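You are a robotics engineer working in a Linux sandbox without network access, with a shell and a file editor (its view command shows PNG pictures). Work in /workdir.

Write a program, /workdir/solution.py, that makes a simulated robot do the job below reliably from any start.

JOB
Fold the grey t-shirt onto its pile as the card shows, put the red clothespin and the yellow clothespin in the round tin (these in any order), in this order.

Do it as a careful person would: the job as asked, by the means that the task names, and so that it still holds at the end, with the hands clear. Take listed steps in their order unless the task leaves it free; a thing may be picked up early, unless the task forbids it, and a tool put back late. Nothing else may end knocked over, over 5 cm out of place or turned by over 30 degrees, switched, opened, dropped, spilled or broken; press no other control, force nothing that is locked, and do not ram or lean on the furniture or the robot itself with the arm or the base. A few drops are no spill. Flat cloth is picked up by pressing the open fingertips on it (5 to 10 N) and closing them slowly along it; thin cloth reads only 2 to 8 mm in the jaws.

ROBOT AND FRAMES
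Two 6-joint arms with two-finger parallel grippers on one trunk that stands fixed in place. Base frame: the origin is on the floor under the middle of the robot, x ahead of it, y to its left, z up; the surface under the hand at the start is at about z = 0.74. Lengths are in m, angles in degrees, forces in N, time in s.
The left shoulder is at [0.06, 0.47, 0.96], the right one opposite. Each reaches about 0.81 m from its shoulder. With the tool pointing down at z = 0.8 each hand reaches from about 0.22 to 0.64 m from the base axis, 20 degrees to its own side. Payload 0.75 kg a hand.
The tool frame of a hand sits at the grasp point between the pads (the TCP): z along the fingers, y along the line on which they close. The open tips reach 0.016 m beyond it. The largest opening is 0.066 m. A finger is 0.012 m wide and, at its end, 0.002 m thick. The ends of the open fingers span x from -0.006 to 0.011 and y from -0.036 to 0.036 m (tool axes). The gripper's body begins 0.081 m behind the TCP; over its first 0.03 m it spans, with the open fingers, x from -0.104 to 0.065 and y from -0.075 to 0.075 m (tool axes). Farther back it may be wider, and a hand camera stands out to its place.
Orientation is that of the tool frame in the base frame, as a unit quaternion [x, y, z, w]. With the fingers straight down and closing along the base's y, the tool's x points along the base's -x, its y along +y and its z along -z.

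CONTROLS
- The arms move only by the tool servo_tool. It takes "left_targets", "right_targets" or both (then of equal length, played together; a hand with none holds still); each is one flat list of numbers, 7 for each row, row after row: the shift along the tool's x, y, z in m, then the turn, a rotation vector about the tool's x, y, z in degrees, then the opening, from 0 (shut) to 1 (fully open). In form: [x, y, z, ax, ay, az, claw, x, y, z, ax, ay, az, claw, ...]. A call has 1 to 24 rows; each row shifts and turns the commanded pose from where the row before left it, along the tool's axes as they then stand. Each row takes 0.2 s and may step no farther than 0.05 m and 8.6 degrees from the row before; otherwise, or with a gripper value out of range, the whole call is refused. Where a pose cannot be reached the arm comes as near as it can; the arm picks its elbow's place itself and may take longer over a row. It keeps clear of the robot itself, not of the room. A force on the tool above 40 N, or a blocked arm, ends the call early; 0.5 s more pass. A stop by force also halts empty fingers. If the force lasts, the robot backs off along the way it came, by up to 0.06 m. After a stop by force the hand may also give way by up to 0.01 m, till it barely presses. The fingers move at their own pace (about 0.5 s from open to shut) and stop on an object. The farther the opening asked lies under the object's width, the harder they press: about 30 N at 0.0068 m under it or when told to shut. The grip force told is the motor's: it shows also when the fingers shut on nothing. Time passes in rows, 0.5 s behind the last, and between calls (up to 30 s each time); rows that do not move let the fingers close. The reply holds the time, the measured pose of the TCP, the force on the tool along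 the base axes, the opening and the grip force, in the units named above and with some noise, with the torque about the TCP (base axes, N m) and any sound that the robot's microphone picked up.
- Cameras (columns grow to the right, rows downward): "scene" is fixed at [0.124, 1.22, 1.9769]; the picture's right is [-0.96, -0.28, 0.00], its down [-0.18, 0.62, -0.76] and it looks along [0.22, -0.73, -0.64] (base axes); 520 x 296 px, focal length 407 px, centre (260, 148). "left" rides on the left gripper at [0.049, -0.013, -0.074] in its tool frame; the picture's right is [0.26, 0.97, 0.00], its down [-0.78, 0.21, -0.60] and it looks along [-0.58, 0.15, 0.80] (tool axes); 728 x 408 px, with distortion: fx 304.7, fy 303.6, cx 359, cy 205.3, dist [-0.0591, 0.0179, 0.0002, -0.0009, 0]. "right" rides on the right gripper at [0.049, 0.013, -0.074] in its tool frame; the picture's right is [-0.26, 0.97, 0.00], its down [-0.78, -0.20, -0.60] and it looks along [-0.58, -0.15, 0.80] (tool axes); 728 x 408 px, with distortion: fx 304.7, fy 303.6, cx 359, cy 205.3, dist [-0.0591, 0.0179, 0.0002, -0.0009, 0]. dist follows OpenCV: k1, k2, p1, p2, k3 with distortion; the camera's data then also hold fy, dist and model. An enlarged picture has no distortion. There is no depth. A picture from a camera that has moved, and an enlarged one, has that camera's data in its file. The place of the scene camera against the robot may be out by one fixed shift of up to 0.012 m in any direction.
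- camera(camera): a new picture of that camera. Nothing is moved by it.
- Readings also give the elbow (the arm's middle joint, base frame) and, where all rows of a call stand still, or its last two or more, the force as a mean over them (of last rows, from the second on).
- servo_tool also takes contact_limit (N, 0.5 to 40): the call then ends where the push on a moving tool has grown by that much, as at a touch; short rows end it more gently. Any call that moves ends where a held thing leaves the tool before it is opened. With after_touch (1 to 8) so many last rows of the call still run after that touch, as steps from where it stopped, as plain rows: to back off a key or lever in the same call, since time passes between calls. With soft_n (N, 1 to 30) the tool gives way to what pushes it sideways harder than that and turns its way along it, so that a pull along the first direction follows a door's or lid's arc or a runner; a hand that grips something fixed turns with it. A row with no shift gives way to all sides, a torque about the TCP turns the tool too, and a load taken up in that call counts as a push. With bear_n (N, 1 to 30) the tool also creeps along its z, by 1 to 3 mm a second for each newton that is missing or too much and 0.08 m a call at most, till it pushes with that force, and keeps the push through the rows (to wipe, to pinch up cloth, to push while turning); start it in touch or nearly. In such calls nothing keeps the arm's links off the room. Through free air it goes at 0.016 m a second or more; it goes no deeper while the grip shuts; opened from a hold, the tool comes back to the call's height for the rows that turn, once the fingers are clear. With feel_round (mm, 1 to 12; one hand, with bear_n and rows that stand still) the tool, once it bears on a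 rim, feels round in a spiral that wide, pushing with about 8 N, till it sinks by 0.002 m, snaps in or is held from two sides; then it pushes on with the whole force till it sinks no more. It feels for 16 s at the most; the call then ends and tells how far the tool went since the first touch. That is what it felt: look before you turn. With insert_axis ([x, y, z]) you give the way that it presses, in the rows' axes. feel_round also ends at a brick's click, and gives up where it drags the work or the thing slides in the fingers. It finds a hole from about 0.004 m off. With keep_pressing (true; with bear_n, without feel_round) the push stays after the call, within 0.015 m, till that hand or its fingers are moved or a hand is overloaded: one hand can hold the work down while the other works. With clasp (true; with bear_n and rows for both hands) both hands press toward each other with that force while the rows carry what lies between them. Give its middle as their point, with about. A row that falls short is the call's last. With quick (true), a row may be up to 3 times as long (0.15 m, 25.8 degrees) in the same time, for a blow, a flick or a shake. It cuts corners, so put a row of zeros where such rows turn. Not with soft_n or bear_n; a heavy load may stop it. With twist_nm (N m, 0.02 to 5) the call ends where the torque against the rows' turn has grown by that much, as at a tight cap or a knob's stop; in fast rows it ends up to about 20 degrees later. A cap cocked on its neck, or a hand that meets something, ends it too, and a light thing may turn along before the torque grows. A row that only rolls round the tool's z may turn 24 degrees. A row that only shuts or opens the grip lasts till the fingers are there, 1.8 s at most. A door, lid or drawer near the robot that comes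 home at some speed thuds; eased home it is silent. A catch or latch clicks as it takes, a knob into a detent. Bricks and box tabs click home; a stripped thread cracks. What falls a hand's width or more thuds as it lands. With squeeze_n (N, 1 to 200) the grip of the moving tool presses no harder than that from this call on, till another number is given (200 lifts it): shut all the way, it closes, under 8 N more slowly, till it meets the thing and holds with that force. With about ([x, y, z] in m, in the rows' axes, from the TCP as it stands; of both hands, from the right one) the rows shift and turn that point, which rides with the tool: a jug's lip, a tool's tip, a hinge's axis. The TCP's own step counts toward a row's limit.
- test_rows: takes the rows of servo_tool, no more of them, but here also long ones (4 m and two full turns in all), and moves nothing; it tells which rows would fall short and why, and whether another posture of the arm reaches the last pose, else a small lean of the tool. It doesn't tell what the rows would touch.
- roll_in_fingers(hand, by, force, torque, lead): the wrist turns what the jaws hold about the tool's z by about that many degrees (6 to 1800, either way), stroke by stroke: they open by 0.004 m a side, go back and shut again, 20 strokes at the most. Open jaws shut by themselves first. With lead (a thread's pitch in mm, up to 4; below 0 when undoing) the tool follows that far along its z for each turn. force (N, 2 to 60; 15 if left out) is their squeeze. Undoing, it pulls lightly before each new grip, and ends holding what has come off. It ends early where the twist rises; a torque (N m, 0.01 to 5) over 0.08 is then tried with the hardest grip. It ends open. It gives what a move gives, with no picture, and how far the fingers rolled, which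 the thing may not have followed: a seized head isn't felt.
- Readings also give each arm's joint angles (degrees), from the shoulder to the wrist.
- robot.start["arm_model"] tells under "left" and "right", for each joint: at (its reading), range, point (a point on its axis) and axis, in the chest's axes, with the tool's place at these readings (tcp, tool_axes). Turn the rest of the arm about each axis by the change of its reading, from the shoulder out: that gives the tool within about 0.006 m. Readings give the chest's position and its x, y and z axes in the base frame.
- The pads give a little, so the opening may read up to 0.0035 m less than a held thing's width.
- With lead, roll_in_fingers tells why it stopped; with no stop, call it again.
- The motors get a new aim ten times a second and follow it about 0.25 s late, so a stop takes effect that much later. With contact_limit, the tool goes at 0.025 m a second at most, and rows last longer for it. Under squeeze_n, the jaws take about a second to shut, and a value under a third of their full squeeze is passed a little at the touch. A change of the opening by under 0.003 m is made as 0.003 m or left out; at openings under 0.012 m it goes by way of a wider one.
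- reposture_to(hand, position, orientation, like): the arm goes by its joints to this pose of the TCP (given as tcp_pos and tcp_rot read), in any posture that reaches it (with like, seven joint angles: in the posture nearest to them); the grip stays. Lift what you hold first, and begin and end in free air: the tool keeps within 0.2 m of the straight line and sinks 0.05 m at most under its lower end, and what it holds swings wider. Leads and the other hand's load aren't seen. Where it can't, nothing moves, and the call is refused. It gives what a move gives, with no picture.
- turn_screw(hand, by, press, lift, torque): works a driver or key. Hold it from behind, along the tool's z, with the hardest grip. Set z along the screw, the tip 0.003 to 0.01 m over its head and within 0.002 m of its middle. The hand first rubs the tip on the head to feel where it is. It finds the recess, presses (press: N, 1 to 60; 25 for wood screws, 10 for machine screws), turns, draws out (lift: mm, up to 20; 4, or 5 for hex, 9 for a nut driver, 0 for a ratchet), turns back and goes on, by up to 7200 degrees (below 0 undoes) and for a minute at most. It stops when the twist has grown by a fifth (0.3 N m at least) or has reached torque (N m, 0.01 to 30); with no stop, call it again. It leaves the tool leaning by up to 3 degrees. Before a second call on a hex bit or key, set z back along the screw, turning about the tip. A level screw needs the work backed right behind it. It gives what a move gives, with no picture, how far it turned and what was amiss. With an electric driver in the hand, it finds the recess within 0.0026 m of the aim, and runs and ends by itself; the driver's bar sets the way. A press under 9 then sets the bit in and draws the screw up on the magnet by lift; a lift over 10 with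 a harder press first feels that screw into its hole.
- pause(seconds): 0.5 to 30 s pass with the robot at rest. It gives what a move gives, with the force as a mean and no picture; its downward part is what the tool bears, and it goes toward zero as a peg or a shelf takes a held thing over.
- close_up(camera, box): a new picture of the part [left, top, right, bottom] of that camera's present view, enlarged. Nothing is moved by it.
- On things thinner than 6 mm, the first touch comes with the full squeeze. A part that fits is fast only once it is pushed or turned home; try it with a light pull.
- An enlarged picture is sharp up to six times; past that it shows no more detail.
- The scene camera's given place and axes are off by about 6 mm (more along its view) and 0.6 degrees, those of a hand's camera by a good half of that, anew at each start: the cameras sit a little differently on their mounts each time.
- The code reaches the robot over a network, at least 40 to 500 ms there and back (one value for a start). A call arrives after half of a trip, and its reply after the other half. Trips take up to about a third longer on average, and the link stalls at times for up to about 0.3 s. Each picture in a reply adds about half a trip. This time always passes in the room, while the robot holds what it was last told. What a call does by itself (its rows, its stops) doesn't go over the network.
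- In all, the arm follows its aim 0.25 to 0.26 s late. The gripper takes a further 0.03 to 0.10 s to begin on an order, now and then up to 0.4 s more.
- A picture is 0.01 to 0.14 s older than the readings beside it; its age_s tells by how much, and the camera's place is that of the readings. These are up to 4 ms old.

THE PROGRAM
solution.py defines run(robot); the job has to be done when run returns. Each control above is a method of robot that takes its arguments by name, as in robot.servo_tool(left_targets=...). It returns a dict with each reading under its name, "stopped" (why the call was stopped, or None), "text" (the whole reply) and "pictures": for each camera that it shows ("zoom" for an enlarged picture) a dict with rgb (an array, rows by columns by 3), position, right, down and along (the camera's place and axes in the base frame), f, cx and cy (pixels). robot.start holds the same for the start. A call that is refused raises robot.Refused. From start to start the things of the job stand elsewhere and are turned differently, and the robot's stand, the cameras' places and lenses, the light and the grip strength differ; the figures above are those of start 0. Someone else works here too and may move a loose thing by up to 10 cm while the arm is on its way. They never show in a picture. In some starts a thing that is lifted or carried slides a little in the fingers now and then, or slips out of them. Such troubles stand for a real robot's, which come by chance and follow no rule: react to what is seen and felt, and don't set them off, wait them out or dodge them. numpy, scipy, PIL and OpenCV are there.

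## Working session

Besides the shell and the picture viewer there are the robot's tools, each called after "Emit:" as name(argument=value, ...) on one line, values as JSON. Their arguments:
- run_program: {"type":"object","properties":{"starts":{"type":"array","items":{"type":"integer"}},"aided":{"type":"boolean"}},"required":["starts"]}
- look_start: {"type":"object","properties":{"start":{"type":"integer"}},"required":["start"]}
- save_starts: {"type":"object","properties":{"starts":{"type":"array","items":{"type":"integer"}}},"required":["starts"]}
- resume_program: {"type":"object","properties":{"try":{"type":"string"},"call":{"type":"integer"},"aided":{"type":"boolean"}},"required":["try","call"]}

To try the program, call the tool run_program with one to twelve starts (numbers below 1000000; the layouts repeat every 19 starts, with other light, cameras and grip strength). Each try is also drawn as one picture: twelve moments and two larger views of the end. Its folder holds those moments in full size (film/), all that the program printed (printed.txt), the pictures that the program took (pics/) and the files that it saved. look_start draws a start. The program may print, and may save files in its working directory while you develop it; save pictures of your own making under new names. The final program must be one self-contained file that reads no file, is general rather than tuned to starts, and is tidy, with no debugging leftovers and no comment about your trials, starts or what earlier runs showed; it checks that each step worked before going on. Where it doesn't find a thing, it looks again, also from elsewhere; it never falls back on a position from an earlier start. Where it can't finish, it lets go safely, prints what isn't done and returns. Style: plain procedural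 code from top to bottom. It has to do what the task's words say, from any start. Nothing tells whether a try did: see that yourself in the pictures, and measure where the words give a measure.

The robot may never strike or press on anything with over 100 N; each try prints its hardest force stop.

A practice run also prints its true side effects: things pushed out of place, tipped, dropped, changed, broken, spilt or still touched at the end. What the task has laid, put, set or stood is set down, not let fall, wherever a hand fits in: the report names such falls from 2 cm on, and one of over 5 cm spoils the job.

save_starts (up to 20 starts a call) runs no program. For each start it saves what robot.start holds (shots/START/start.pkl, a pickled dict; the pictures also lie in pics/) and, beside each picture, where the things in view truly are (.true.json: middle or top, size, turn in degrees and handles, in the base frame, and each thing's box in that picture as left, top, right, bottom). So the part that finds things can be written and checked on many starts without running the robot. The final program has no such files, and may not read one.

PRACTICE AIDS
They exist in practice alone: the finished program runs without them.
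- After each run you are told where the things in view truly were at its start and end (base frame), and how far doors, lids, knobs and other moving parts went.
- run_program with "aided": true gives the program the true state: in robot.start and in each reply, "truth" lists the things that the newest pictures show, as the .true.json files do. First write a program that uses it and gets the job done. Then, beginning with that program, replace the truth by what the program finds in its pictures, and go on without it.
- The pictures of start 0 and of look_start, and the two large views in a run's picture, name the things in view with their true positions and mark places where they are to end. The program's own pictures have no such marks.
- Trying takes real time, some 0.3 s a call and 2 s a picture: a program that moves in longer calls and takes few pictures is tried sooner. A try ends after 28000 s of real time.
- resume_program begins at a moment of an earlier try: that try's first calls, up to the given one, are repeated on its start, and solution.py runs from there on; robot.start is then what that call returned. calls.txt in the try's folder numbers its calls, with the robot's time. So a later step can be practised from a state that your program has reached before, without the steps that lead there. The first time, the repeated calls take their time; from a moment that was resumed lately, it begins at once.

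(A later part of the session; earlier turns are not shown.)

```bash
cd /workdir; cat src/b_see.py
```

```text
# ---------------------------------------------------------------- looking at the table

# Postures of the left arm (the right one mirrors them) for the first look round.
SURVEY = [(-42, 27, 73, 0, 82, 0), (-40, 15, 85, 10, 70, 40), (-40, -1, 66, 24, 112, 39),
          (-36, -24, 74, -24, 112, -29), (-30, 0, 100, -35, 75, -60), (-15, 6, 43, -55, 107, -100),
          (20, -22, 60, -25, 110, -90), (0, -17, 31, 0, 98, -160), (-32, 1, 33, -9, 90, -160),
          (-28, -4, 42, -48, 112, -101)]
OVERVIEW = SURVEY[-1]
ASIDE = (10, *OVERVIEW[1:])
TIN_RADIUS, TIN_RIM = 0.055, TABLE + 0.05
PINS = ("red", "yellow")
SIZE = {"tin": TIN_RADIUS, "red": 0.037, "yellow": 0.037}
GRIPPER = np.array([*itertools.product((-0.11, 0.08), (-0.08, 0.08), (-0.07, -0.2)), (0, 0, 0.016)])
# Charts are top views: rows run along x, columns along y.
CELL = 0.002
CORNER = vec(0.1, -0.9)
GRID = np.stack(np.meshgrid(np.arange(0.1, 0.9, CELL), np.arange(-0.9, 0.64, CELL), indexing="ij"), -1)


def cell_of(xy):
    """Column and row of points, as OpenCV wants them."""
    return np.round((np.asarray(xy)[..., :2] - CORNER) / CELL).astype(np.int32)[..., ::-1]


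def disc(radius):
    size = 2 * int(round(radius / CELL)) + 1
    return cv2.getStructuringElement(cv2.MORPH_ELLIPSE, (size, size))


def grown(mask, margin):
    """The mask widened by a margin, or narrowed by a negative one."""
    change = cv2.dilate if margin > 0 else cv2.erode
    return change(mask.astype(np.uint8), disc(abs(margin))) > 0


def blobs(mask):
    """The connected parts of a mask, largest first."""
    count, labels, stats, _ = cv2.connectedComponentsWithStats(mask.astype(np.uint8))
    return [labels == n for n in sorted(range(1, count), key=lambda n: -stats[n, 4])[:12]]


def area(mask):
    return mask.sum() * CELL * CELL


def filled(mask):
    outlines, _ = cv2.findContours(mask.astype(np.uint8), cv2.RETR_EXTERNAL, cv2.CHAIN_APPROX_NONE)
    return cv2.drawContours(np.zeros(mask.shape, np.uint8), outlines, -1, 1, -1) > 0


def outline(mask):
    outlines, _ = cv2.findContours(mask.astype(np.uint8), cv2.RETR_EXTERNAL, cv2.CHAIN_APPROX_NONE)
    return CORNER + CELL * max(outlines, key=len)[:, 0, ::-1]


def patch(corners):
    return cv2.fillPoly(np.zeros(GRID.shape[:2], np.uint8), [cell_of(corners)], 1) > 0


def spot_of(xy, radius):
    return np.linalg.norm(GRID - xy, axis=2) < radius


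def clearance(mask):
    """For each spot, how far it is from the mask."""
    return CELL * cv2.distanceTransform((~mask).astype(np.uint8), cv2.DIST_L2, 5)


def value_at(image, xy):
    column, row = np.moveaxis(cell_of(xy), -1, 0)
    return image[row.clip(0, image.shape[0] - 1), column.clip(0, image.shape[1] - 1)]


def hidden_by_hand(view, place, z):
    """The part of the level z that the other hand hides from a camera above it."""
    p, R = view["other"]
    corners = p + GRIPPER @ R.T
    if corners[:, 2].max() > place[2] - 0.1:
        return np.zeros(GRID.shape[:2], bool)
    shadow = place + (corners - place) * (place[2] - z) / (place[2] - corners[:, 2:])
    return patch(cv2.convexHull(shadow[:, :2].astype(np.float32))[:, 0])


def chart(view, z):
    """A view laid onto the level z: its colours against the wood's, what it covers, how steeply."""
    points = np.dstack([GRID, np.full(GRID.shape[:2], z)])
    pixels, place = pixels_of(view, points)
    rgb = cv2.GaussianBlur(view["picture"]["rgb"].astype(np.float32), (0, 0), 0.6) + 3
    rgb = cv2.remap(rgb, pixels, None, cv2.INTER_LINEAR, borderValue=(3, 3, 3))
    seen = (cv2.remap(view["clear"], pixels, None, cv2.INTER_NEAREST) > 0) & ~hidden_by_hand(view, place, z)
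    slant = np.linalg.norm(GRID - place[:2], axis=2) / (place[2] - z)
    if "wood" not in view:
        warm = seen & (rgb[..., 0] > 1.3 * rgb[..., 2]) & (rgb[..., 0] > 90) & S.get("table", GRID[..., 0] > 0.25)
        view["wood"] = np.median(rgb[warm], axis=0) if warm.sum() > 500 else vec(180, 150, 106)
    red, green, blue = np.moveaxis(np.log(rgb / view["wood"]), -1, 0)
    return {"seen": seen & (slant < 2.2), "slant": slant, "rgb": rgb, "light": green, "warm": red - blue,
            "yellow": (green - blue > 0.42) & (red - green < 0.17) & (green > -1.0),
            "red": (red - green > 0.45) & (red > -1.4)}


def merged(charts):
    """Each spot as the steepest view of it shows it."""
    best = np.argmin([np.where(c["seen"], c["slant"], 9) for c in charts], axis=0)
    rows, columns = np.indices(best.shape)
    return {key: np.array([c[key] for c in charts])[best, rows, columns] for key in charts[0]}


def is_wood(c):
    return c["seen"] & (c["warm"] > -0.27) & (c["light"] > -1.0) & ~c["yellow"] & ~c["red"]


def views_from(q, hands=HANDS):
    move({h: posture(h, q) for h in hands}, {"rows": 2})
    return [photograph(h) for h in hands]


def look(hands=HANDS):
    return views_from(OVERVIEW, hands)


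def watching(hand, xy, distance):
    """Waypoint from which the hand's camera sees a place on the table as steeply as it can."""
    azimuth = bearing(hand, xy)
    for lean in range(-10, 70, 4):
        R = tool(azimuth + 90, lean, azimuth)
        p = at(xy, TABLE) - R @ (distance * vec(-0.34, 0, 0.94) + vec(0.049, 0, -0.074))
        if reaches(hand, p, R):
            break
    return p, R, 1.0


def look_at(hand, xy, distance):
    p, R, grip = watching(hand, xy, distance)
    move({hand: (p, R, grip)}, {"rows": 2})
    return [photograph(hand)]


def wood_share(views, z):
    """For each spot of the level z, the share of the views in which it shows wood (-1 if unseen)."""
    charts = [chart(view, z) for view in views]
    seen = np.sum([c["seen"] for c in charts], axis=0)
    return np.where(seen > 0, np.sum([is_wood(c) for c in charts], axis=0) / np.maximum(seen, 1), -1)


def find_pin(views, colour):
    """Middle and heading of a clothespin that lies on the table, from the steepest view of it."""
    found, free = [], grown(S["table"], 0.02) & ~grown(S["pile"]["mask"], 0.016)
    for view in views:
        c = chart(view, TABLE + 0.007)
        for blob in blobs(grown(grown(c[colour] & c["seen"] & free, 0.004), -0.004)):
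            points = GRID[blob]
            if len(points) < 50:
                break
            along = np.linalg.svd(points - points.mean(0), full_matrices=False)[2]
            low, high = (points @ along.T).min(0), (points @ along.T).max(0)
            ring = grown(blob, 0.016) & ~grown(blob, 0.008)
            if 0.055 < high[0] - low[0] < 0.09 and high[1] - low[1] < 0.035 and c["seen"][ring].all() \
                    and is_wood(c)[ring].mean() > 0.5:
                found.append((c["slant"][blob].mean(), (low + high) / 2 @ along, heading(along[0])))
    return min(found, key=lambda f: f[0])[1:] if found else None


def find_tin(views):
    """Middle of the tin: at the height of its rim it is a disc of metal with wood all round."""
    share = wood_share(views, TIN_RIM)
    metal, wood = ((share >= 0) & (share < 0.4)).astype(np.float32), (share > 0.4).astype(np.float32)
    steps = np.arange(-36, 37) * CELL
    radius = np.hypot(*np.meshgrid(steps, steps))

    def mean_over(image, inner, outer):
        ring = ((radius >= inner) & (radius <= outer)).astype(np.float32)
        return cv2.filter2D(image.astype(np.float32), -1, ring / ring.sum())

    score = (mean_over(metal, 0, 0.04) + mean_over(metal, 0.04, TIN_RADIUS - 0.002)
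             + mean_over(wood, TIN_RADIUS + 0.002, 0.07)) * (S["table"] & ~S["tall"] & ~S["pile"]["mask"])
    return GRID[score > score.max() - 0.01].mean(0) if score.max() > 2.6 else None


def find_thing(views, name):
    """Middle and heading of the tin or a clothespin, or None."""
    if name in PINS:
        return find_pin(views, name)
    middle = find_tin(views)
    return None if middle is None else (middle, 0.0)


def find_pile(views):
    """Footprint of the pile and the way its collars point; the print lies at the end away from them."""
    share = wood_share(views, TABLE + 0.03)
    c = merged([chart(view, TABLE + 0.035) for view in views])
    solid = (((share >= 0) & (share < 0.35) & (c["light"] < -0.2)) | grown(c["yellow"], 0.004)) & S["table"]
    solid = filled(grown(grown(solid, 0.004), -0.004))
    best = None
    for core in blobs(grown(solid, -0.04)):
        blob = grown(core, 0.056) & solid
        _, size, angle = cv2.minAreaRect(GRID[blob].astype(np.float32))
        mark = blob & c["yellow"]
        square = area(blob) / (size[0] * size[1])
        if 0.03 < area(blob) < 0.08 and area(mark) > 0.002 and (best is None or square > best[0]):
            middle = GRID[blob].mean(0)
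            rough = heading(middle - GRID[mark].mean(0))
            best = square, {"mask": blob, "middle": middle, "collar": toward(rough + wrap(angle - rough, 90))}
    return best[1] if best and best[0] > 0.8 else None


def map_table(views):
    """Note the table's edges and what stands on it for good. Returns False if the pile isn't found."""
    share = wood_share(views, TABLE)
    top = blobs(grown(share > 0.85, -0.012))[0]
    x, y = GRID[..., 0], GRID[..., 1]
    S["near"] = np.percentile(np.where(top, x, 9).min(0)[top.any(0)], 30) - 0.012
    S["left"] = np.percentile(np.where(top, y, -9).max(1)[top.any(1)], 60) + 0.012
    S["right"] = np.percentile(np.where(top, y, 9).min(1)[top.any(1)], 25) - 0.012
    S["table"] = (x > S["near"]) & (y < S["left"]) & (y > S["right"])
    S["pile"] = find_pile(views)
    if S["pile"] is None:
        return False
    c = merged([chart(view, TABLE) for view in views])
    solid = S["table"] & (share >= 0) & (share < 0.3) & ~c["yellow"] & ~c["red"]
    white = grown(grown(solid & (c["light"] > -0.15), 0.008), -0.02)
    S["tall"] = np.any([grown(blob, 0.02) for blob in blobs(white) if GRID[blob][:, 0].max() > 0.7] + [x > 9], axis=0)
    # The shirt is laid out with the middle of its near edge here and its collar to the left.
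    S["spot"] = vec(max(0.285, S["near"] + 0.027), min(0.06, S["left"] - 0.275))
    return True


def find_shirt(views, z=TABLE + 0.004):
    """Mask of the shirt that is being worked on, and of its print; None if it isn't seen."""
    c = merged([chart(view, z) for view in views])
    free = S["table"] & ~S["tall"] & ~grown(S["pile"]["mask"], 0.012)
    for name, (middle, _) in S["things"].items():
        free &= ~spot_of(middle, SIZE[name] + 0.012)
    cloth = c["seen"] & free & (((c["warm"] < -0.27) & (c["light"] < 0.1)) | c["yellow"])
    parts = blobs(grown(grown(filled(grown(grown(cloth, 0.004), -0.004)), -0.006), 0.006))
    if not parts or area(parts[0]) < 0.008:
        return None
    return {"mask": parts[0], "print": grown(parts[0], -0.006) & c["yellow"], "chart": c}


def see_shirt(*hands):
    """Look at the shirt with these hands' cameras."""
    move({h: posture(h, OVERVIEW) for h in hands}, {"rows": 1})
    return find_shirt([photograph(h) for h in hands])


# The outline of a flat t-shirt: so far to the right of its middle line, so far up from its hem.
SLEEVE_TIP, HEM_CORNER = (0.272, 0.36), (0.173, 0.0)
TOP_EDGE = [(0.0, 0.457), (0.035, 0.462), (0.057, 0.475), (0.16, 0.431), SLEEVE_TIP, (0.212, 0.27)]
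HALF = np.array([*TOP_EDGE, (0.174, 0.282), HEM_CORNER])
PATTERN = np.vstack([HALF, HALF[:0:-1] * (-1, 1)])


def on_pattern(fit, points):
    """Where points of the pattern lie on the table."""
    return fit["hem"] + np.asarray(points) @ np.array([-across(fit["up"]), fit["up"]])


def fit_pattern(shirt, collars, beyond):
    """Match the pattern to the part of the shirt beyond an x, with its collar toward one of the headings.

    Gives the middle of the hem, the way up to the collar, and the mean gap between the outlines.
    """
    valid = shirt["chart"]["seen"] & (GRID[..., 0] > beyond)
    weight = (valid * (2 * shirt["mask"] - 1)).astype(np.float32)[::2, 200::2]
    fits = []
    for collar in collars:
        up = toward(collar)
        corners = on_pattern({"hem": -0.23 * up, "up": up}, PATTERN)[:, ::-1] / (2 * CELL) + 75
        stencil = cv2.fillPoly(np.zeros((151, 151), np.uint8), [np.round(8 * corners).astype(np.int32)], 1, shift=3)
        score = cv2.filter2D(weight, -1, stencil.astype(np.float32), borderType=cv2.BORDER_CONSTANT)
        _, best, _, (column, row) = cv2.minMaxLoc(score)
        fits.append((best, collar, GRID[::2, 200::2][row, column] - 0.23 * up))
    best, collar, hem = max(fits, key=lambda fit: fit[0])
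    edge = CELL * max(value_at(valid, outline(shirt["mask"])).sum(), 1)
    return {"hem": hem, "up": toward(collar), "gap": (np.sum(weight > 0) - best) * (2 * CELL) ** 2 / edge, "edge": edge}


def fit_part(shirt, fit, corners):
    """Refine a match for the part of the pattern's outline that runs through these corners."""
    points = np.vstack([np.linspace(a, b, int(length(vec(*b) - a) / 0.005)) for a, b in zip(corners, corners[1:])])
    edge, fit = cKDTree(outline(shirt["mask"])), dict(fit)
    for _ in range(80):
        placed = on_pattern(fit, points)
        misses, nearest = edge.query(placed)
        weight = 1 / (0.004 + misses)
        a, b = (np.average(p, 0, weight) for p in (placed, edge.data[nearest]))
        H = (weight[:, None] * (placed - a)).T @ (edge.data[nearest] - b)
        R = spin(2, heading((H[0, 0] + H[1, 1], H[0, 1] - H[1, 0])))[:2, :2]
        fit.update(hem=b + R @ (fit["hem"] - a), up=R @ fit["up"], gap=np.percentile(misses, 90))
    return fit


def survey():
    """Look all round, calibrate arms and cameras, and find everything. Returns what is missing."""
    views = []
    for postures in (SURVEY, SURVEY[-2::-1]):
        views += [view for q in postures for view in views_from(q)]
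        calibrate(views[-2 * len(SURVEY):])
        missing = ["pile"]
        if map_table(views):
            found = {name: find_thing(views[4:], name) for name in SIZE}
            S["things"] = {name: place for name, place in found.items() if place is not None}
            heap = find_shirt(views[-4:])
            S["heap"] = heap and heap["mask"]
            missing = [name for name in SIZE if found[name] is None] + ["shirt"] * (heap is None)
        if not missing:
            break
    return missing
```

```bash
cd /workdir; cat src/d_cloth.py
```

```text
# ---------------------------------------------------------------- handling cloth

JOINT_STIFFNESS = vec(150, 150, 150, 50, 50, 50)


def pinch_axes(hand, xy, closing, slack):
    """Tool axes for a pinch: the closing line level and near a heading, the tool as upright as can be."""
    choices = []
    outward = xy + 0.008 * toward(bearing(hand, xy))
    for off, flip in itertools.product(range(-slack, slack + 1, 10), (0, 180)):
        turn = closing + off + flip
        for lean in sorted(range(-27, 40, 3), key=abs):
            R = tool(turn, lean, turn - 90)
            p = tips_at(outward, 0.0, R)[0]
            if reaches(hand, p, R) and clears_stand(tips_at(xy, -0.01, R)[0], R):
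                choices.append((abs(lean) + 30 * abs(off) / max(slack, 1) + 0.12 * abs(joints_for(hand, p, R)[5]), R))
                break
    return min(choices, key=lambda choice: choice[0])[1] if choices else None


def pressing(hand, p, R, force):
    """The change of aim that makes the soft arm press its fingertips straight down."""
    q, step = joints_for(hand, p, R), 0.01
    slope = np.array([fingertips(*pose_of(hand, q + e)) - fingertips(p, R) for e in step * np.eye(6)]) / np.radians(step)
    give = slope.T @ (slope[:, 2] / JOINT_STIFFNESS)
    return -give / give[2] * np.clip(force * give[2], 0.001 * force, 0.004 * force)


def holds(*hands):
    return all(0.0012 < opening(h) < 0.02 for h in hands)


def try_pinch(grips, width, force, floor):
    axes = {h: pinch_axes(h, *grip) for h, grip in grips.items()}
    if any(R is None for R in axes.values()):
        return

    def level(above):
        return {h: tips_at(grips[h][0], floor + above, axes[h], width) for h in grips}

    way = [level(0.11)] if max(height(h) for h in grips) > floor + 0.07 else []
    if not move(*way, level(0.04), level(0.022)):
        return
    press = {}
    for h in grips:
        p = level(0.0)[h][0]
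        press[h] = p + np.clip(lag(h), -0.012, 0.012) + pressing(h, p, axes[h], force)
        S["closing"][h], S["axes"][h] = heading(axes[h][:2, 1]), axes[h]
    lift = dict({h: (level(0.03)[h][0], None, 0.0) for h in grips}, rows=2)
    if not move(dict({h: (press[h] + 0.002 * UP, None, None) for h in grips}, rows=3), {"rows": 1},
                dict({h: (press[h], None, 0.1) for h in grips}, rows=5), {h: (None, None, 0.0) for h in grips}, lift):
        move({h: (None, None, 0.0) for h in grips}, lift)


def pinch(grips, width=0.6, floor=0.0):
    """Press open fingertips on the cloth at {hand: (place, closing heading, slack)}, shut them slowly, lift a little."""
    for more, force in ((0.0, 6.0), (0.15, 8.0)):
        try_pinch(grips, min(width + more, 1.0), force, floor)
        grips = {h: grip for h, grip in grips.items() if not holds(h)}
        if not grips:
            return True
    return False


def held_at(hand, xy, above, lean=0.0, azimuth=0.0, turn=0.0):
    return tips_at(xy, above, tool(S["closing"][hand] + turn, lean, azimuth))


def mirror_turn(hand, axis):
    """How far a pinch turns when its cloth is folded over a line with this heading."""
    return 2 * wrap(axis - S["closing"][hand] + 90, 180)


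def tips_of(hand):
    return fingertips(*where(hand))[:2]


def let_go(*hands):
    """Open the fingers and take them up out of the cloth."""
    out = {h: S["aim"][h][0] - 0.035 * S["aim"][h][1][:, 2] for h in hands}
    move(dict({h: (S["aim"][h][0] + 0.002 * UP, None, 0.4) for h in hands}, rows=2),
         dict({h: (out[h], None, None) for h in hands}, rows=2), {h: (out[h] + 0.09 * UP, None, None) for h in hands})


def put_down():
    """Lay whatever the hands still hold onto the middle of the table, and let go."""
    hands = [h for h in HANDS if holds(h)]
    if hands and max(height(h) for h in hands) > 0.08:
        if len(hands) == 1:
            rise([other(hands[0])], 0.15)
            move({other(hands[0]): posture(other(hands[0]), ASIDE)})
        move(*[{h: held_at(h, (x, 0.12 * SIDE[h] * (len(hands) - 1)), above) for h in hands}
               for x, above in ((0.45, 0.5), (0.58, 0.35), (0.33, 0.02))])
    let_go(*[h for h in HANDS if opening(h) < 0.02 or height(h) < 0.08])


def just_inside(mask, point, inset=0.022):
    """A pinch a little way in from a point of the outline."""
    inward = unit(GRID[mask & spot_of(point, 0.05)].mean(0) - point)
    return point + inset * inward, heading(inward) + 90, 90


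def outermost(mask, direction):
    points = outline(mask)
    return points[np.argmax(points @ toward(direction))]


def hands_apart():
    return length(tips_of("left") - tips_of("right"))


def lay(width, depths, middle):
    """Hang the shirt taut between both hands and draw it over the table toward the robot, which spreads it.

    It hangs down between the two depths; the middle between the hands is at the given y.
    """
    end = S["spot"][0]

    def line(x, above):
        return {h: held_at(h, (x, middle + SIDE[h] * width / 2), above) for h in HANDS}

    knee = end + 1.35 * depths[0]
    return move(line(max(knee + 0.02, end + 1.1 * depths[1]), depths[1] + 0.03), {"rows": 2}) and holds(*HANDS) \
        and move(line(knee, depths[0]), line(end + 0.04, 0.045), dict(line(end, 0.015), rows=2)) and holds(*HANDS)


def turn_with_cloth():
    """The hands are to turn as the line between them turns across the table."""
    for hand in HANDS:
        S["closing"][hand] += wrap(90 - heading(tips_of("left") - tips_of("right")))
```

```bash
cd /workdir; cat src/e_shirt.py
```

```text
# ---------------------------------------------------------------- spreading the shirt

FOLDED_WIDTH = 0.208
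# Where the shirt is pinched, in the pattern: a fold uses up a little cloth.
FOLD_LINE = np.array([(0.122, 0.424), (0.11, 0.018)])
SHOULDER_SPOT = vec(0.185, 0.395)
HEM_EDGE = [(0.05, 0.0), HEM_CORNER, (HEM_CORNER[0], 0.14)]
STRETCH = 0.022
# The collar's heading and the left hand's place in the pattern, by the corner that lies farthest.
DIAGONALS = {"hem": (132, (0.14, 0.39)), "other sleeve": (48, (-0.155, 0.385)), "own sleeve": (-39, (-0.12, 0.085))}
V = {}


def take_from_heap(shirt):
    """Draw the heap's leftmost lobe, a sleeve, out of it; the left hand takes it by the shoulder."""
    grip = just_inside(shirt["mask"], outermost(shirt["mask"], 85))
    hand = "left" if span("left", grip[0]) < 0.67 else "right"
    goal = vec(0.39, 0.07 if hand == "right" else min(grip[0][1] + 0.19, S["left"] - 0.08))
    if not pinch({hand: grip}):
        return False
    move({hand: held_at(hand, goal + 0.02 * unit(grip[0] - goal), 0.05)}, {hand: held_at(hand, goal, 0.015)})
    let_go(hand)
    shirt = see_shirt(*HANDS)
    if shirt is None:
        return False
    points = outline(shirt["mask"])
    tip = points[np.argmin(np.linalg.norm(points - goal - 0.03 * unit(goal - grip[0]), axis=1))]
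    points = points[np.abs(np.linalg.norm(points - tip, axis=1) - 0.1) < 0.003]
    return len(points) > 0 and pinch({"left": just_inside(shirt["mask"], points[np.argmax(points[:, 0])], 0.016)})


def take_corner(shirt):
    """The left hand takes the farthest corner that it reaches."""
    for direction in range(15, 100, 15):
        grip = just_inside(shirt["mask"], outermost(shirt["mask"], direction))
        if span("left", grip[0]) < 0.68:
            return pinch({"left": grip})
    return take_from_heap(shirt)


def take_tail():
    """Hang the shirt from the left hand and drag it out; the right hand takes the end that trails.

    Gives the length of cloth between the hands, or None.
    """
    drag = [{"left": held_at("left", xy, above), "step": 0.04}
            for xy, above in (((0.38, -0.08), 0.54), ((0.38, -0.02), 0.47), ((0.39, 0.19), 0.42), ((0.4, 0.31), 0.3))]
    drag[-1]["right"] = posture("right", OVERVIEW)
    if not move({"left": held_at("left", (0.38, -0.08), 0.63), "right": posture("right", ASIDE)}, {"rows": 3}, *drag):
        return None
    shirt = see_shirt("right")
    if shirt is None or not holds("left"):
        return None
    tail = outermost(shirt["mask"], -105)
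    if tail[1] > 0.16 or not pinch({"right": just_inside(shirt["mask"], tail)}):
        return None
    return min(length(fingertips(*where("left")) - at(tail, TABLE)) + 0.01, 0.52)


def far_corner(shirt, tip):
    """Which corner of the shirt lies farthest after a lay by a diagonal, and the match that tells it."""
    fits = {}
    for corner, (collar, held) in DIAGONALS.items():
        fit = fit_pattern(shirt, range(collar - 12, collar + 13, 3), tip[0] - 0.15)
        fits[corner] = dict(fit, gap=fit["gap"] + 0.05 * length(in_pattern(fit, tips_of("left")) - held))
    corner = min(fits, key=lambda corner: fits[corner]["gap"])
    return corner if fits[corner]["gap"] < 0.015 else None, fits[corner]


def open_out(shirt):
    """From a heap, lay the shirt out with its collar to the left.

    Hung by a shoulder it trails the opposite hem corner. Laid by these two it shows the other hem
    corner or the other sleeve. Laid by a shoulder and the hem corner below it, it lies open.
    """
    if not (take_from_heap if area(shirt["mask"]) < 0.055 else take_corner)(shirt):
        return
    for _ in range(4):
        width = take_tail()
        if width is None or not lay(width, (0.24, 0.31), S["spot"][1] - 0.04):
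            return
        let_go("right")
        shirt = see_shirt("right")
        if shirt is None or not holds("left"):
            return
        mask = shirt["mask"]
        tip = outermost(mask, 0)
        corner, fit = far_corner(shirt, tip)
        S["face up"] = corner != "hem" and shows_print(shirt)
        if corner == "hem":
            grips = {"right": just_inside(mask, tip)}
        else:
            let_go("left")
            grips = {"left": just_inside(mask, outermost(mask, 15))}
        if corner in ("other sleeve", "own sleeve"):
            side = vec(np.sign(fit["up"][1]), 1)
            fit = fit_part(shirt, fit, side * TOP_EDGE)
            grips["left"] = on_pattern(fit, side * SHOULDER_SPOT), heading(fit["up"]) + 90, 90
        if corner == "other sleeve":
            grips["right"] = just_inside(mask, outermost(mask, -110))
        if not pinch(grips):
            return
        if "right" in grips:
            lay_by_side(hands_apart(), S["spot"][1])
            return


def shows_print(shirt):
    return area(shirt["print"]) > 0.0001


def lay_by_side(width, middle):
    """Lay the shirt, held at a shoulder and at the hem, with its collar to the left. This turns it over."""
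    turn_with_cloth()
    laid = lay(width + STRETCH, (0.27, 0.385), middle)
    if laid:
        S["face up"] = not S["face up"]
        let_go(*HANDS)
    return laid


# ---------------------------------------------------------------- folding

def in_pattern(fit, points):
    return (np.asarray(points) - fit["hem"]) @ np.array([-across(fit["up"]), fit["up"]]).T


def turn_over(shirt, fit):
    """Lift the shirt by its far fold line and lay it on its other face, with that side folded in."""
    parts = {"left": fit_part(shirt, fit, TOP_EDGE), "right": fit_part(shirt, fit, HEM_EDGE)}
    grips = {h: (on_pattern(parts[h], point), heading(parts[h]["up"]) + 90, 10) for h, point in zip(HANDS, FOLD_LINE)}
    return pinch(grips) and lay_by_side(length(FOLD_LINE[0] - FOLD_LINE[1]), max(S["spot"][1], 0.038))


def near_fold(shirt, fit):
    """Two points of the near fold, at the hem and at the shoulder; None if it isn't straight and in its place."""
    sideways, along = in_pattern(fit, outline(shirt["mask"])).T
    edge = (sideways < 0) & (along > 0.04) & (along < 0.41)
    if edge.sum() < 100:
        return None
    line = np.polyfit(along[edge], sideways[edge], 1)
    ends = np.array([(np.polyval(line, a), a) for a in (0.0, 0.45)])
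    crooked = np.percentile(np.abs(np.polyval(line, along[edge]) - sideways[edge]), 95)
    if crooked > 0.015 or np.abs(ends[:, 0] + FOLDED_WIDTH / 2).max() > 0.035:
        return None
    return on_pattern(fit, ends)


def fold_far_side(shirt, fit, near_edge):
    """Take the far sleeve and hem corner and fold them in."""
    up = unit(near_edge[1] - near_edge[0])
    inward = across(up)
    spot, closing, width = V["sleeve"]
    grips = {"left": (on_pattern(fit_part(shirt, fit, TOP_EDGE), spot), heading(up) + closing, 20),
             "right": (on_pattern(fit_part(shirt, fit, HEM_EDGE), (0.157, 0.018)), heading(inward), 10)}
    if not pinch(grips, width):
        return False
    arms = {h: (near_edge[0] - grips[h][0]) @ inward - FOLDED_WIDTH - 0.009 for h in HANDS}

    def swung(angle):
        c, s = toward(angle)
        w = {h: tips_at(grips[h][0] + arms[h] * (1 - c) * inward, 0.02 + V["arch"] * s * arms[h],
                        spin(2, mirror_turn(h, heading(up)) * angle / 180) @ S["axes"][h]) for h in HANDS}
        if angle == 180:
            w["left"] = w["left"][0] + V["sleeve release"] * at(-0.25 * inward, 1), *w["left"][1:]
        return w

    if not move(*[dict(swung(angle), step=0.03) for angle in range(45, 181, 45)]) or not holds(*HANDS):
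        return False
    let_go(*HANDS)
    return True


def box_of(mask):
    """Middle, the way to the left end, length and width of the rectangle round a mask, and how well it is filled."""
    middle, size, angle = cv2.minAreaRect(outline(mask).astype(np.float32))
    turn = wrap(angle - 90, 90) + 90
    up = toward(turn)
    return {"middle": np.array(middle, float), "up": up, "length": np.ptp(outline(mask) @ up),
            "width": np.ptp(outline(mask) @ across(up)), "full": area(mask) / (size[0] * size[1])}


def end_of(mask, box, way):
    """The middle of the left (1) or right (-1) end of a folded shirt."""
    line = box["middle"] + way * np.arange(0, 0.3, CELL)[:, None] * box["up"]
    return line[value_at(mask, line)][-1]


def hem_grips(shirt):
    box = box_of(shirt["mask"])
    up, hem = box["up"], end_of(shirt["mask"], box, -1)
    far = -across(up)
    points = GRID[shirt["mask"]] - hem
    edges = np.percentile(points[np.abs(points @ up - 0.04) < 0.015] @ far, (1, 99))
    near = hem + (edges[0] + 0.018) * far + 0.016 * up
    return up, {"left": (near + np.clip(span("left", near) - 0.685, 0, 0.03) * up, heading(up) - 32, 30),
                "right": (hem + (edges[1] - 0.022) * far + 0.015 * up, heading(up), 0)}


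def hem_way(up, grips):
    # The lifted hem draws the collar along, till it lies 0.295 m from the hands.
    top = min(-0.17 - grips["left"][0][1], 0)
    goal = top + 0.295 - 0.06
    way = []
    for along, above, share in ((top, 0.1, 0.25), (top, 0.27, 0.5), (0.55 * top + 0.45 * goal, 0.175, 0.7),
                                (0.2 * top + 0.8 * goal, 0.09, 0.9), (goal, 0.028, 1.0)):
        way.append({h: held_at(h, grips[h][0] + along * up, above, (30 - 6 * share ** 3) * (h == "left"), -60,
                               V["hem turn"] * share * mirror_turn(h, heading(up) - 90)) for h in HANDS})
    return [dict(w, step=0.035) for w in way]


def fold_hem(shirt):
    """Lift the hem by its corners, which draws the collar within reach, and lay it up to the collar."""
    up, grips = hem_grips(shirt)
    if not pinch(grips) or not move(*hem_way(up, grips)) or not holds(*HANDS):
        return False
    let_go(*HANDS)
    return True


PILE_TOP, PILE_LENGTH = 0.041, 0.244


def over_pile(xy, above, lean, azimuth):
    """Waypoint for the right hand so high over the pile, leaning as much of the wish as it can."""
    for less in range(int(lean), -1, -3):
        p, R, _ = held_at("right", xy, PILE_TOP + above, less, azimuth)
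        if clears_stand(p, R) and reaches("right", p - 0.02 * at(toward(bearing("right", p)), 0), R):
            break
    return {"right": (p, R, None), "step": 0.03}


def put_on_pile(shirt):
    """Take the folded shirt by its fold, turn it over as it hangs and draw it onto the pile."""
    box = box_of(shirt["mask"])
    up, fold = box["up"], end_of(shirt["mask"], box, -1)
    collar = S["pile"]["collar"]
    far_edge = S["pile"]["middle"] + box["length"] / 2 * collar
    if not pinch({"right": (fold + V["inset"] * up, heading(up), 0)}, width=V["width"], floor=0.003):
        return False
    hang = box["length"] - V["inset"] - 0.033 * V["width"] + 0.015
    way = [{"right": held_at("right", fold + 0.45 * hang * up, 0.7 * hang), "step": 0.035},
           {"right": held_at("right", fold + 0.55 * hang * up, hang + 0.1), "step": 0.035}]
    S["closing"]["right"] += wrap(heading(-collar) - heading(up))
    way += [over_pile(far_edge + V["drag"] * collar, hang + 0.05, V["air lean"], heading(collar)), {"rows": 3}]
    if not move(*way) or not holds("right"):
        return False
    # Along this curve the hanging cloth stays taut, and its far end comes to lie at the pile's far edge.
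    heights, spans = hang * vec(0.1, 0.4, 0.67, 0.89, 1.0), hang * vec(0.97, 0.81, 0.55, 0.2, 0.0)
    way = []
    for above in [h for h in heights[::-1] if h > V["release"] + 0.02] + [V["release"]]:
        share = (hang - above) / (hang - V["release"])
        xy = far_edge + (V["drag"] * (1 - share) - np.interp(above, heights, spans)) * collar
        way.append(over_pile(xy, above, V["air lean"] + share * (V["pile lean"] - V["air lean"]), heading(collar)))
    move(*way)
    let_go("right")
    return True


def fold_shirt():
    """Spread the shirt, fold it as the card shows and put it on its pile."""
    S["face up"], on_fold_line = False, False
    for _ in range(12):
        put_down()
        shirt = see_shirt(*HANDS)
        if shirt is None:
            return False
        fit = fit_pattern(shirt, range(70, 115, 2), S["spot"][0] + 0.08)
        S["face up"] |= shows_print(shirt)
        near_edge = on_fold_line and not S["face up"] and fit["gap"] < 0.008 and near_fold(shirt, fit)
        on_fold_line = False
        if isinstance(near_edge, np.ndarray):
            if finish_folding(shirt, fit, near_edge):
                return True
        elif fit["gap"] < 0.014 and fit["edge"] > 0.5:
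            on_fold_line = turn_over(shirt, fit)
        else:
            open_out(shirt)
    return False


def finish_folding(shirt, fit, near_edge):
    if not fold_far_side(shirt, fit, near_edge):
        return False
    shirt = see_shirt(*HANDS)
    if shirt is None or not fold_hem(shirt):
        return False
    shirt = see_shirt(*HANDS)
    return shirt is not None and put_on_pile(shirt)
```

```bash
cd /workdir; cat src/c_things.py src/f_run.py; cat dev/wrap.py dev/dbg.py dev/var1.py; cat dev/build.sh
```

```text
# ---------------------------------------------------------------- the tin and the clothespins

WORK_AREA = np.array([(0.1, -0.31), (0.6, -0.31), (0.72, -0.22), (0.72, 0.16), (0.58, 0.26), (0.1, 0.29)])


def opening(hand):
    return S["reply"][hand + "_opening"]


def height(hand):
    return fingertips(*where(hand))[2] - TABLE


def span(hand, xy):
    """Level distance from a shoulder."""
    return np.linalg.norm(np.asarray(xy)[..., :2] - SHOULDER[hand][:2], axis=-1)


def tips_at(xy, above, R, grip=None):
    """Waypoint with the fingertips so far above a place on the table."""
    return tcp_for(at(xy, TABLE + above), R), R, grip


def rise(hands, above):
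    """Take the hands straight up till the fingertips are at least so high."""
    low = {h: (S["aim"][h][0] + (above - height(h)) * UP, None, None) for h in hands if height(h) < above - 0.02}
    if low:
        move(low)


def stand_back(hand):
    """Bring a hand out of the other one's way."""
    if SIDE[hand] * S["aim"][hand][0][1] < 0.36 or height(hand) < 0.12:
        rise([hand], 0.15)
        move({hand: (vec(0.3, 0.42 * SIDE[hand], 1.05), tool(90), 1.0)})


def obstacles(*ignored):
    blocked = ~S["table"] | S["tall"] | S["pile"]["mask"] | S["heap"]
    for name, (middle, _) in S["things"].items():
        if name not in ignored:
            blocked |= spot_of(middle, SIZE[name])
    return blocked


def look_for(name, hand):
    """Find a thing afresh: from close by, else from above, else from all round."""
    stand_back(other(hand))
    found = find_thing(look_at(hand, S["things"][name][0], 0.36), name)
    for postures in ([OVERVIEW], SURVEY[2:8]):
        if found is None:
            found = find_thing([view for q in postures for view in views_from(q)], name)
    if found is not None:
        S["things"][name] = found
    return found is not None


def plan_carry(name, goal, steepest=44):
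    """Hand, place of the grip against the thing's middle, and the tool's axes at both ends; or None.

    The tin is taken by its wall and keeps its heading; a clothespin is taken across its middle.
    """
    start, turn = S["things"][name]
    if name in PINS:
        grips = [(turn + side + off, 0) for side in (90, -90) for off in (0, -12, 12)]
        swings, above = sorted(range(-180, 180, 15), key=abs), 0.0
    else:
        grips = [(closing, side) for closing in range(0, 360, 12) for side in (1, -1)]
        swings, above = [0], 0.025
    for tilt, lean in itertools.product((0, 8, 14), sorted(range(-28, steepest + 1, 4), key=abs)):
        plans = []
        for hand, (closing, side) in itertools.product(HANDS, grips):
            R = tipped(tool(closing, lean, closing - 90), tilt, 180)
            offset = side * (TIN_RADIUS - 0.002) * toward(closing)
            first = tips_at(start + offset, above, R)[:2]
            if max(span(hand, start), span(hand, goal)) > 0.75 or not (reaches(hand, *first) and clears_stand(*first)):
                continue
            for swing in swings:
                last = tips_at(goal + offset, above, spin(2, swing) @ R)[:2]
                if reaches(hand, *last) and clears_stand(*last):
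                    rolls = joints_for(hand, *first)[5], joints_for(hand, *last)[5]
                    skew = abs(wrap(closing - turn - 90, 180)) if name in PINS else 0
                    cost = max(np.abs(rolls)) + abs(rolls[0] - rolls[1]) + 8 * skew + 200 * span(hand, goal)
                    plans.append((cost, hand, offset, R, last[1]))
                    break
        if plans:
            return min(plans, key=lambda plan: plan[0])[1:]
    return None


def lower_to(hand, xy, above, R, grip, rows=()):
    """Bring the fingertips down to a height over a place, making up for the arm's lag."""
    move({hand: tips_at(xy, above + 0.035, R)}, {hand: tips_at(xy, above + 0.02, R), "step": 0.015})
    p = tips_at(xy, above, R)[0] + np.clip(lag(hand), -0.012, 0.012)
    return move({hand: (p, R, None), "step": 0.01}, {"rows": 1}, {hand: (None, None, grip)}, *rows)


def carry(name, goal, plan, drop=0.0, over=0.02):
    """Take a thing to a place, so far over the table, and set it down. Returns False if it got lost."""
    hand, offset, first, last = plan
    start = S["things"][name][0]
    above = 0.003 if name in PINS else TIN_RIM - TABLE - 0.022
    move({hand: tips_at(start + offset, 0.13, first, 0.6)})
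    held = lower_to(hand, start + offset, above, first, 0.0) and (name not in PINS or opening(hand) > 0.006)
    if held:
        held = move({hand: tips_at(start + offset, above + over, first), "step": 0.02},
                    {hand: tips_at(goal + offset, above + over, last), "step": 0.03})
        held = held and (name not in PINS or opening(hand) > 0.006)
    if held:
        if over > 0.04:
            move({hand: tips_at(goal + offset + lag(hand)[:2], above + drop + 0.03, last), "step": 0.02})
        p = tips_at(goal + offset, above + drop, last)[0] + np.clip(lag(hand), -0.01, 0.01) * vec(1, 1, 0) - 0.004 * UP
        move({hand: (p, last, None), "step": 0.01}, {"rows": 2})
        S["things"][name] = goal, S["things"][name][1] + heading(last[:2, 1]) - heading(first[:2, 1])
    p, R, _ = S["aim"][hand]
    move({hand: (None, None, 0.42)}, {hand: (p - 0.07 * R[:, 2], R, None), "step": 0.025},
         {hand: (p - 0.07 * R[:, 2] + 0.08 * UP, R, 0.6)})
    return held


def way_to(name, goal, blocked):
    """The next place to take a thing to: the goal itself, or a corner or change of hands on the way."""
    start = S["things"][name][0]
    room = clearance(blocked)
    need = min(SIZE[name] + 0.015, value_at(room, start), value_at(room, goal)) - 0.003
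    open_places = (room > SIZE[name] + 0.01) & (GRID[..., 0] > 0.28) & ~spot_of(start, 0.08)
    stops = np.vstack([goal, GRID[::10, ::10][open_places[::10, ::10]]])
    shares = np.linspace(0, 1, 25)[:, None, None]
    detour = np.arange(len(stops)) > 0
    cost = 0.1 * detour
    for end in (start, goal):
        tight = np.maximum(need - value_at(room, end + shares * (stops - end)).min(0), 0)
        stretch = np.min([np.maximum(span(h, stops), span(h, end)) + 0.1 * np.maximum(span(h, stops) - 0.6, 0) * detour
                          for h in HANDS], axis=0)
        cost = cost + np.linalg.norm(stops - end, axis=1) + (50 if name == "tin" else 0.5) * tight
        cost = cost + 2 * np.maximum(stretch - 0.6, 0) * np.where(detour, 1.5, 1) + 50 * np.maximum(stretch - 0.715, 0)
    return stops[np.argmin(cost)]


def nearer_hand(*places):
    return min(HANDS, key=lambda h: max(span(h, xy) for xy in places))


def bring(name, goal, near_enough=0.025):
    """Move a thing over the table to a place, leg by leg, looking at it before and after each."""
    hand = nearer_hand(S["things"][name][0], goal)
    for _ in range(6):
        if not look_for(name, hand):
            return False
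        start = S["things"][name][0]
        if length(goal - start) < near_enough:
            return True
        blocked = obstacles(name)
        stop = way_to(name, goal, blocked)
        plan = plan_carry(name, stop)
        while plan is None and length(stop - start) > 0.03:
            stop = stop + 0.015 * unit(start - stop)
            plan = plan_carry(name, stop)
        if plan is None:
            return False
        hand = plan[0]
        stand_back(other(hand))
        line = start + np.linspace(0, 1, 25)[:, None] * (stop - start)
        free = name == "tin" or value_at(clearance(blocked & S["table"]), line).min() > 0.04
        carry(name, stop, plan, over=0.02 if free else 0.11)
    return False


def parking_place(name, taken, *ignored):
    """A place for a thing that is well clear of the area that the shirt needs."""
    start, size = S["things"][name][0], SIZE[name]
    places = GRID[::5, ::5][np.all(GRID[::5, ::5] > (0.28, -0.81), axis=2)]
    aside = value_at(clearance(taken), places) - size
    room = value_at(clearance(obstacles(name, *ignored) & S["table"]), places) - size
    edge = value_at(clearance(~S["table"]), places) - size
    stretch = np.min([span(h, places) for h in HANDS], axis=0)
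    direct = np.min([np.maximum(span(h, places), span(h, start)) for h in HANDS], axis=0) < 0.715
    score = (np.minimum(aside, 0.05) + 0.25 * np.minimum(aside, 0.1) + 2 * np.minimum(room, 0.03)
             + 4 * np.minimum(edge, 0.01) + 0.02 * direct + 0.015 * (places[:, 1] > 0.1)
             - 0.04 * np.linalg.norm(places - start, axis=1)
             - 0.3 * np.maximum(stretch - 0.62, 0) - 9 * np.maximum(stretch - 0.71, 0) - (stretch < 0.22))
    return places[np.argmax(score)]


def clear_work_area():
    """Put the clothespins and the tin aside, so that the shirt can be spread."""
    taken = patch(WORK_AREA + (0, S["spot"][1])) | S["pile"]["mask"] | S["tall"]
    home = S["things"]["tin"][0]
    place = parking_place("tin", taken, *PINS)
    corner = way_to("tin", place, obstacles("tin", *PINS))
    lane = cv2.polylines(np.zeros(taken.shape, np.uint8), [cell_of([home, corner, place])], False, 1) > 0
    for pin in sorted(PINS, key=lambda pin: -S["things"][pin][0][1]):
        bring(pin, parking_place(pin, taken | grown(lane, TIN_RADIUS - 0.02) | spot_of(place, TIN_RADIUS), "tin"))
    if look_for("tin", nearer_hand(home)):
        S["tin home"] = S["things"]["tin"][0]
        bring("tin", place, 0.02)


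def is_in_tin(pin):
    """Look down into the tin for a clothespin."""
    middle = S["things"]["tin"][0]
    hand = nearer_hand(middle)
    stand_back(other(hand))
    c = chart(look_at(hand, middle, 0.36)[0], TIN_RIM)
    return area(c[pin] & c["seen"] & spot_of(middle, TIN_RADIUS)) > 0.0001


def put_in_tin(pin, onto):
    """Set a clothespin down in the tin, on a floor so high; it changes hands on the way if need be."""
    for _ in range(5):
        if not look_for(pin, nearer_hand(S["things"][pin][0])):
            return is_in_tin(pin)
        plan = plan_carry(pin, S["things"]["tin"][0], steepest=28)
        if plan is None:
            bring(pin, handover_place(pin))
            continue
        if not look_for("tin", plan[0]) or not look_for(pin, plan[0]):
            continue
        plan = plan_carry(pin, S["things"]["tin"][0], steepest=28)
        if plan and carry(pin, S["things"]["tin"][0], plan, drop=onto, over=0.1) and is_in_tin(pin):
            return True
    return False


def handover_place(pin):
    """A free place for a clothespin from which the hand nearer to the tin can take it upright."""
    hand, start = nearer_hand(S["things"]["tin"][0]), S["things"][pin][0]
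    places = GRID[::5, ::5][GRID[::5, ::5, 0] > 0.29]
    room = value_at(clearance(obstacles(pin)), places)
    cost = np.maximum(span(hand, places), span(nearer_hand(start), places)) + 5 * np.maximum(0.08 - room, 0)
    return places[np.argmin(cost + (np.linalg.norm(places - start, axis=1) < 0.04))]
# ---------------------------------------------------------------- the job

def run(robot):
    begin(robot)
    missing = survey()
    if missing:
        print("Nothing done; not found:", ", ".join(missing))
        return
    clear_work_area()
    if not fold_shirt():
        print("The shirt is not folded onto its pile.")
    put_down()
    S["heap"] = S["pile"]["mask"]
    if "tin home" in S and not bring("tin", S["tin home"]):
        print("The tin is not back in its place.")
    onto = 0.004
    for pin in PINS:
        if put_in_tin(pin, onto):
            del S["things"][pin]
            onto += 0.011
        else:
            print("The", pin, "clothespin is not in the tin.")
    rise(HANDS, 0.2)
# ---- development wrappers
LIMIT = 4000
_call2 = call
def call(name, **a):
    if time.time() - T0 > LIMIT and not S.get("over"):
        S["over"] = 1; raise RuntimeError("time")
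    return _call2(name, **a)
def tr(tag=""):
    t = [t for t in S.get("truth") or [] if t["name"] == "grey t-shirt"]
    if t: note(tag, {k: v for k, v in t[0].items() if k not in ("name", "box")})
def snap(tag, centre=(0.45, 0.0, 0.85), r=0.42):
    c = S["robot"].start["pictures"].get("scene") or S.get("scene")
    if c is None: c = call("camera", camera="scene")["pictures"]["scene"]
    S["scene"] = c
    d = (vec(*centre) - c["position"]) @ np.array([c["right"], c["down"], c["along"]]).T
    u, v, s = c["cx"] + c["f"] * d[0] / d[2], c["cy"] + c["f"] * d[1] / d[2], c["f"] * r / d[2]
    H, W = c["rgb"].shape[:2]
    box = [int(max(u - s, 0)), int(max(v - 0.75 * s, 0)), int(min(u + s, W)), int(min(v + 0.75 * s, H))]
    try:
        im = call("close_up", camera="scene", box=box)["pictures"]["zoom"]["rgb"]
        cv2.imwrite(f"{len(LOG):03d}_{tag}.jpg", im[..., ::-1])
    except S["robot"].Refused as e: note("snap refused", e)
def state(): return {k: v for k, v in S.items() if k not in ("robot", "reply", "scene")}
_find_shirt = find_shirt
def find_shirt(views, *a, **k):
    if "things" in S: keep("see", (views, state())); tr("see")
    if S.get("snaps") == 2 and len(views) == 2: snap("flat", (0.42, 0.02, 0.75), 0.26)
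    return _find_shirt(views, *a, **k)
def logged(name, show=lambda r: r, after=None):
    f = globals()[name]
    def g(*a, **k):
        note(">", name)
        r = f(*a, **k)
        note("<", name, show(r))
        if after: after()
        return r
    globals()[name] = g
_fit = fit_pattern
def fit_pattern(*a):
    f = _fit(*a)
    note("fit", round(heading(f["up"])), f["hem"], "gap", round(f["gap"], 4), "edge", round(f["edge"], 2), "print", round(area(a[0]["print"]), 4))
    return f
_try = try_pinch
def try_pinch(grips, *a):
    t = time.time(); _try(grips, *a)
    note("pinch", a, "real", round(time.time() - t), [(h, g[0], round(S["closing"].get(h, 0)), "lean", round(np.degrees(np.arccos(min(1, -where(h)[1][2, 2])))), "op", opening(h), S["reply"][h + "_grasp_force"], "tips", fingertips(*where(h))) for h, g in grips.items()])
_move = move
def move(*way, **k):
    ok = _move(*way, **k)
    if k: return ok
    held = [h for h in HANDS if holds(h) and h in S["closing"] and S.get("snaps")]
    if held and any(h in w for w in way for h in held) and max(height(h) for h in held) > 0.15:
        p = np.mean([fingertips(*where(h)) for h in held], axis=0)
        snap("hang", (p[0], p[1], (p[2] + TABLE) / 2), 0.42 if len(held) > 1 else 0.28)
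    return ok
_let_go = let_go
def let_go(*hands):
    if hands and S.get("snaps") == 2 and holds(*hands):
        p = np.mean([fingertips(*where(h)) for h in hands], axis=0); snap("release", p + (0.04, 0, 0), 0.3)
        note("release at", [fingertips(*where(h)) for h in hands], [opening(h) for h in hands])
    _let_go(*hands)
def see_pile():
    views = [v for q in (SURVEY[6], SURVEY[7]) for v in views_from(q, ["right"])] + look_at("right", S["pile"]["middle"], 0.45)
    keep("pile", (views, state())); tr("pile"); snap("pile", at(S["pile"]["middle"], 0.78), 0.2)
def setsnaps(n): return lambda: S.update(snaps=n)
for n in ("take_from_heap", "take_corner", "take_tail", "open_out", "near_fold", "fold_far_side", "fold_hem", "box_of", "bring", "put_in_tin", "is_in_tin", "fold_shirt"): logged(n)
def touch_up():
    see_pile()
    c, m, side = S["pile"]["collar"], S["pile"]["middle"], across(S["pile"]["collar"])
    kind = V.get("extra")
    note("> extra", kind)
    def down(xy, force, grip):
        R = pinch_axes("right", xy, heading(side), 10)
        if R is None: return None
        lv = lambda a: {"right": tips_at(xy, PILE_TOP + a, R, grip)}
        move(lv(0.12), lv(0.06), lv(0.045))
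        p = lv(0.012)["right"][0]
        return p + np.clip(lag("right"), -0.012, 0.012) + pressing("right", p, R, force), lv
    if kind == "open":
        r = down(m + 0.05 * c, 3.0, 0.0)
        if r:
            p, lv = r
            move({"right": (p, None, None), "rows": 3}, {"rows": 1}, {"right": (p + 0.002 * UP, None, 1.0), "rows": 5}, {"right": (p + 0.06 * UP, None, None), "rows": 2})
    elif kind == "wipe":
        for sgn in (1, -1):
            r = down(m + 0.05 * c + sgn * 0.02 * side, 0.5, 0.0)
            if r:
                p, lv = r
                move({"right": (p + 0.004 * UP, None, None), "rows": 3}, {"right": (p + 0.004 * UP + at(sgn * 0.06 * side, 0), None, None), "rows": 4}, {"right": (p + at(sgn * 0.07 * side, 0.06), None, None), "rows": 2})
    if kind:
        rise(["right"], 0.2); see_pile()
logged("put_on_pile", after=touch_up)
logged("far_corner", lambda r: (r[0], r[1]["gap"]))
logged("clear_work_area", lambda r: S["things"], after=setsnaps(1))
_near = turn_over
def turn_over(*a):
    S["snaps"] = 2; note("> turn_over, face up", S["face up"]); r = _near(*a); note("< turn_over", r); return r
_lay = lay
def lay(*a):
    r = _lay(*a); note("lay", a, r, "apart %.3f" % hands_apart(), [(opening(h), S["reply"][h + "_force"]) for h in HANDS]); return r
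_run = run
def run(robot):
    try:
        variant(startno()); _run(robot)
    except Exception:
        import traceback
        note(traceback.format_exc()); print("EXC")
    finally:
        dump()
# ---- development only
import os, pickle, time, json
_call = call
LOG = []
T0 = time.time()
def call(name, **arguments):
    t = time.time()
    reply = _call(name, **arguments)
    LOG.append((name, arguments, {k: v for k, v in reply.items() if k != "pictures"}, time.time() - t))
    if reply.get("truth"): S["truth"] = reply["truth"]
    if reply.get("stopped") or "out of reach" in reply.get("text", ""):
        note("STOP", name, reply.get("stopped"), reply["text"][:160].replace("\n", " "), reply["text"][-200:].replace("\n", " "))
    return reply
def note(*a):
    with np.printoptions(precision=4, suppress=True, linewidth=200), open("notes.txt", "a") as f:
        print(f"#{len(LOG)} t={S['reply']['t']:.0f} real={time.time()-T0:.0f}", *a, file=f)
def keep(name, obj):
    pickle.dump(obj, open(f"{len(LOG):03d}_{name}.pkl", "wb"))
def startno():
    import re
    return int(re.search(r"start(\d+)", os.getcwd()).group(1))
def thing(name, truth=None):
    for t in truth or S["truth"]:
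        if t["name"] == name: return t
def dump():
    pickle.dump(LOG, open("log.pkl", "wb"))
STARTS = [0, 1, 2, 3, 4, 6, 7, 9, 11, 12, 15, 17]
def variant(k):
    i = (STARTS + [k]).index(k) % 12
    rows = [(1.0, .03, 0, 30, .05, .02), (.75, .02, 0, 30, .03, .06), (1.0, .03, 20, 30, .03, .06), (1.0, .02, 0, 30, .05, .06),
            (1.0, .04, 0, 30, .05, .02), (.75, .025, 20, 30, .05, .06), (1.0, .03, 0, 15, .03, .02), (1.0, .03, 0, 45, .03, .06),
            (.75, .03, 0, 0, .05, .02), (1.0, .02, 20, 45, .03, .02), (1.0, .03, 0, 0, .08, .04), (1.0, .04, 20, 30, .03, .04)]
    V.update(zip(("width", "inset", "air lean", "pile lean", "release", "drag"), rows[i]))
    V["sleeve"] = [((0.25, 0.36), -90, 0.6), ((0.255, 0.36), -90, 0.45), ((0.252, 0.362), -35, 0.45)][i % 3]
    V["sleeve release"] = (0.0, 0.04)[i // 3 % 2]
    V["arch"] = (0.6, 0.85)[i // 6]
    V["hem turn"] = i % 2
    V["extra"] = ("open", "wipe")[i // 2 % 2]
    print(list(V.values()))
#!/bin/bash
# build.sh parts... -> solution.py
cd /workdir; : > solution.py; for f in "$@"; do cat $f >> solution.py; printf '\n\n' >> solution.py; done; python3 -m py_compile solution.py
```

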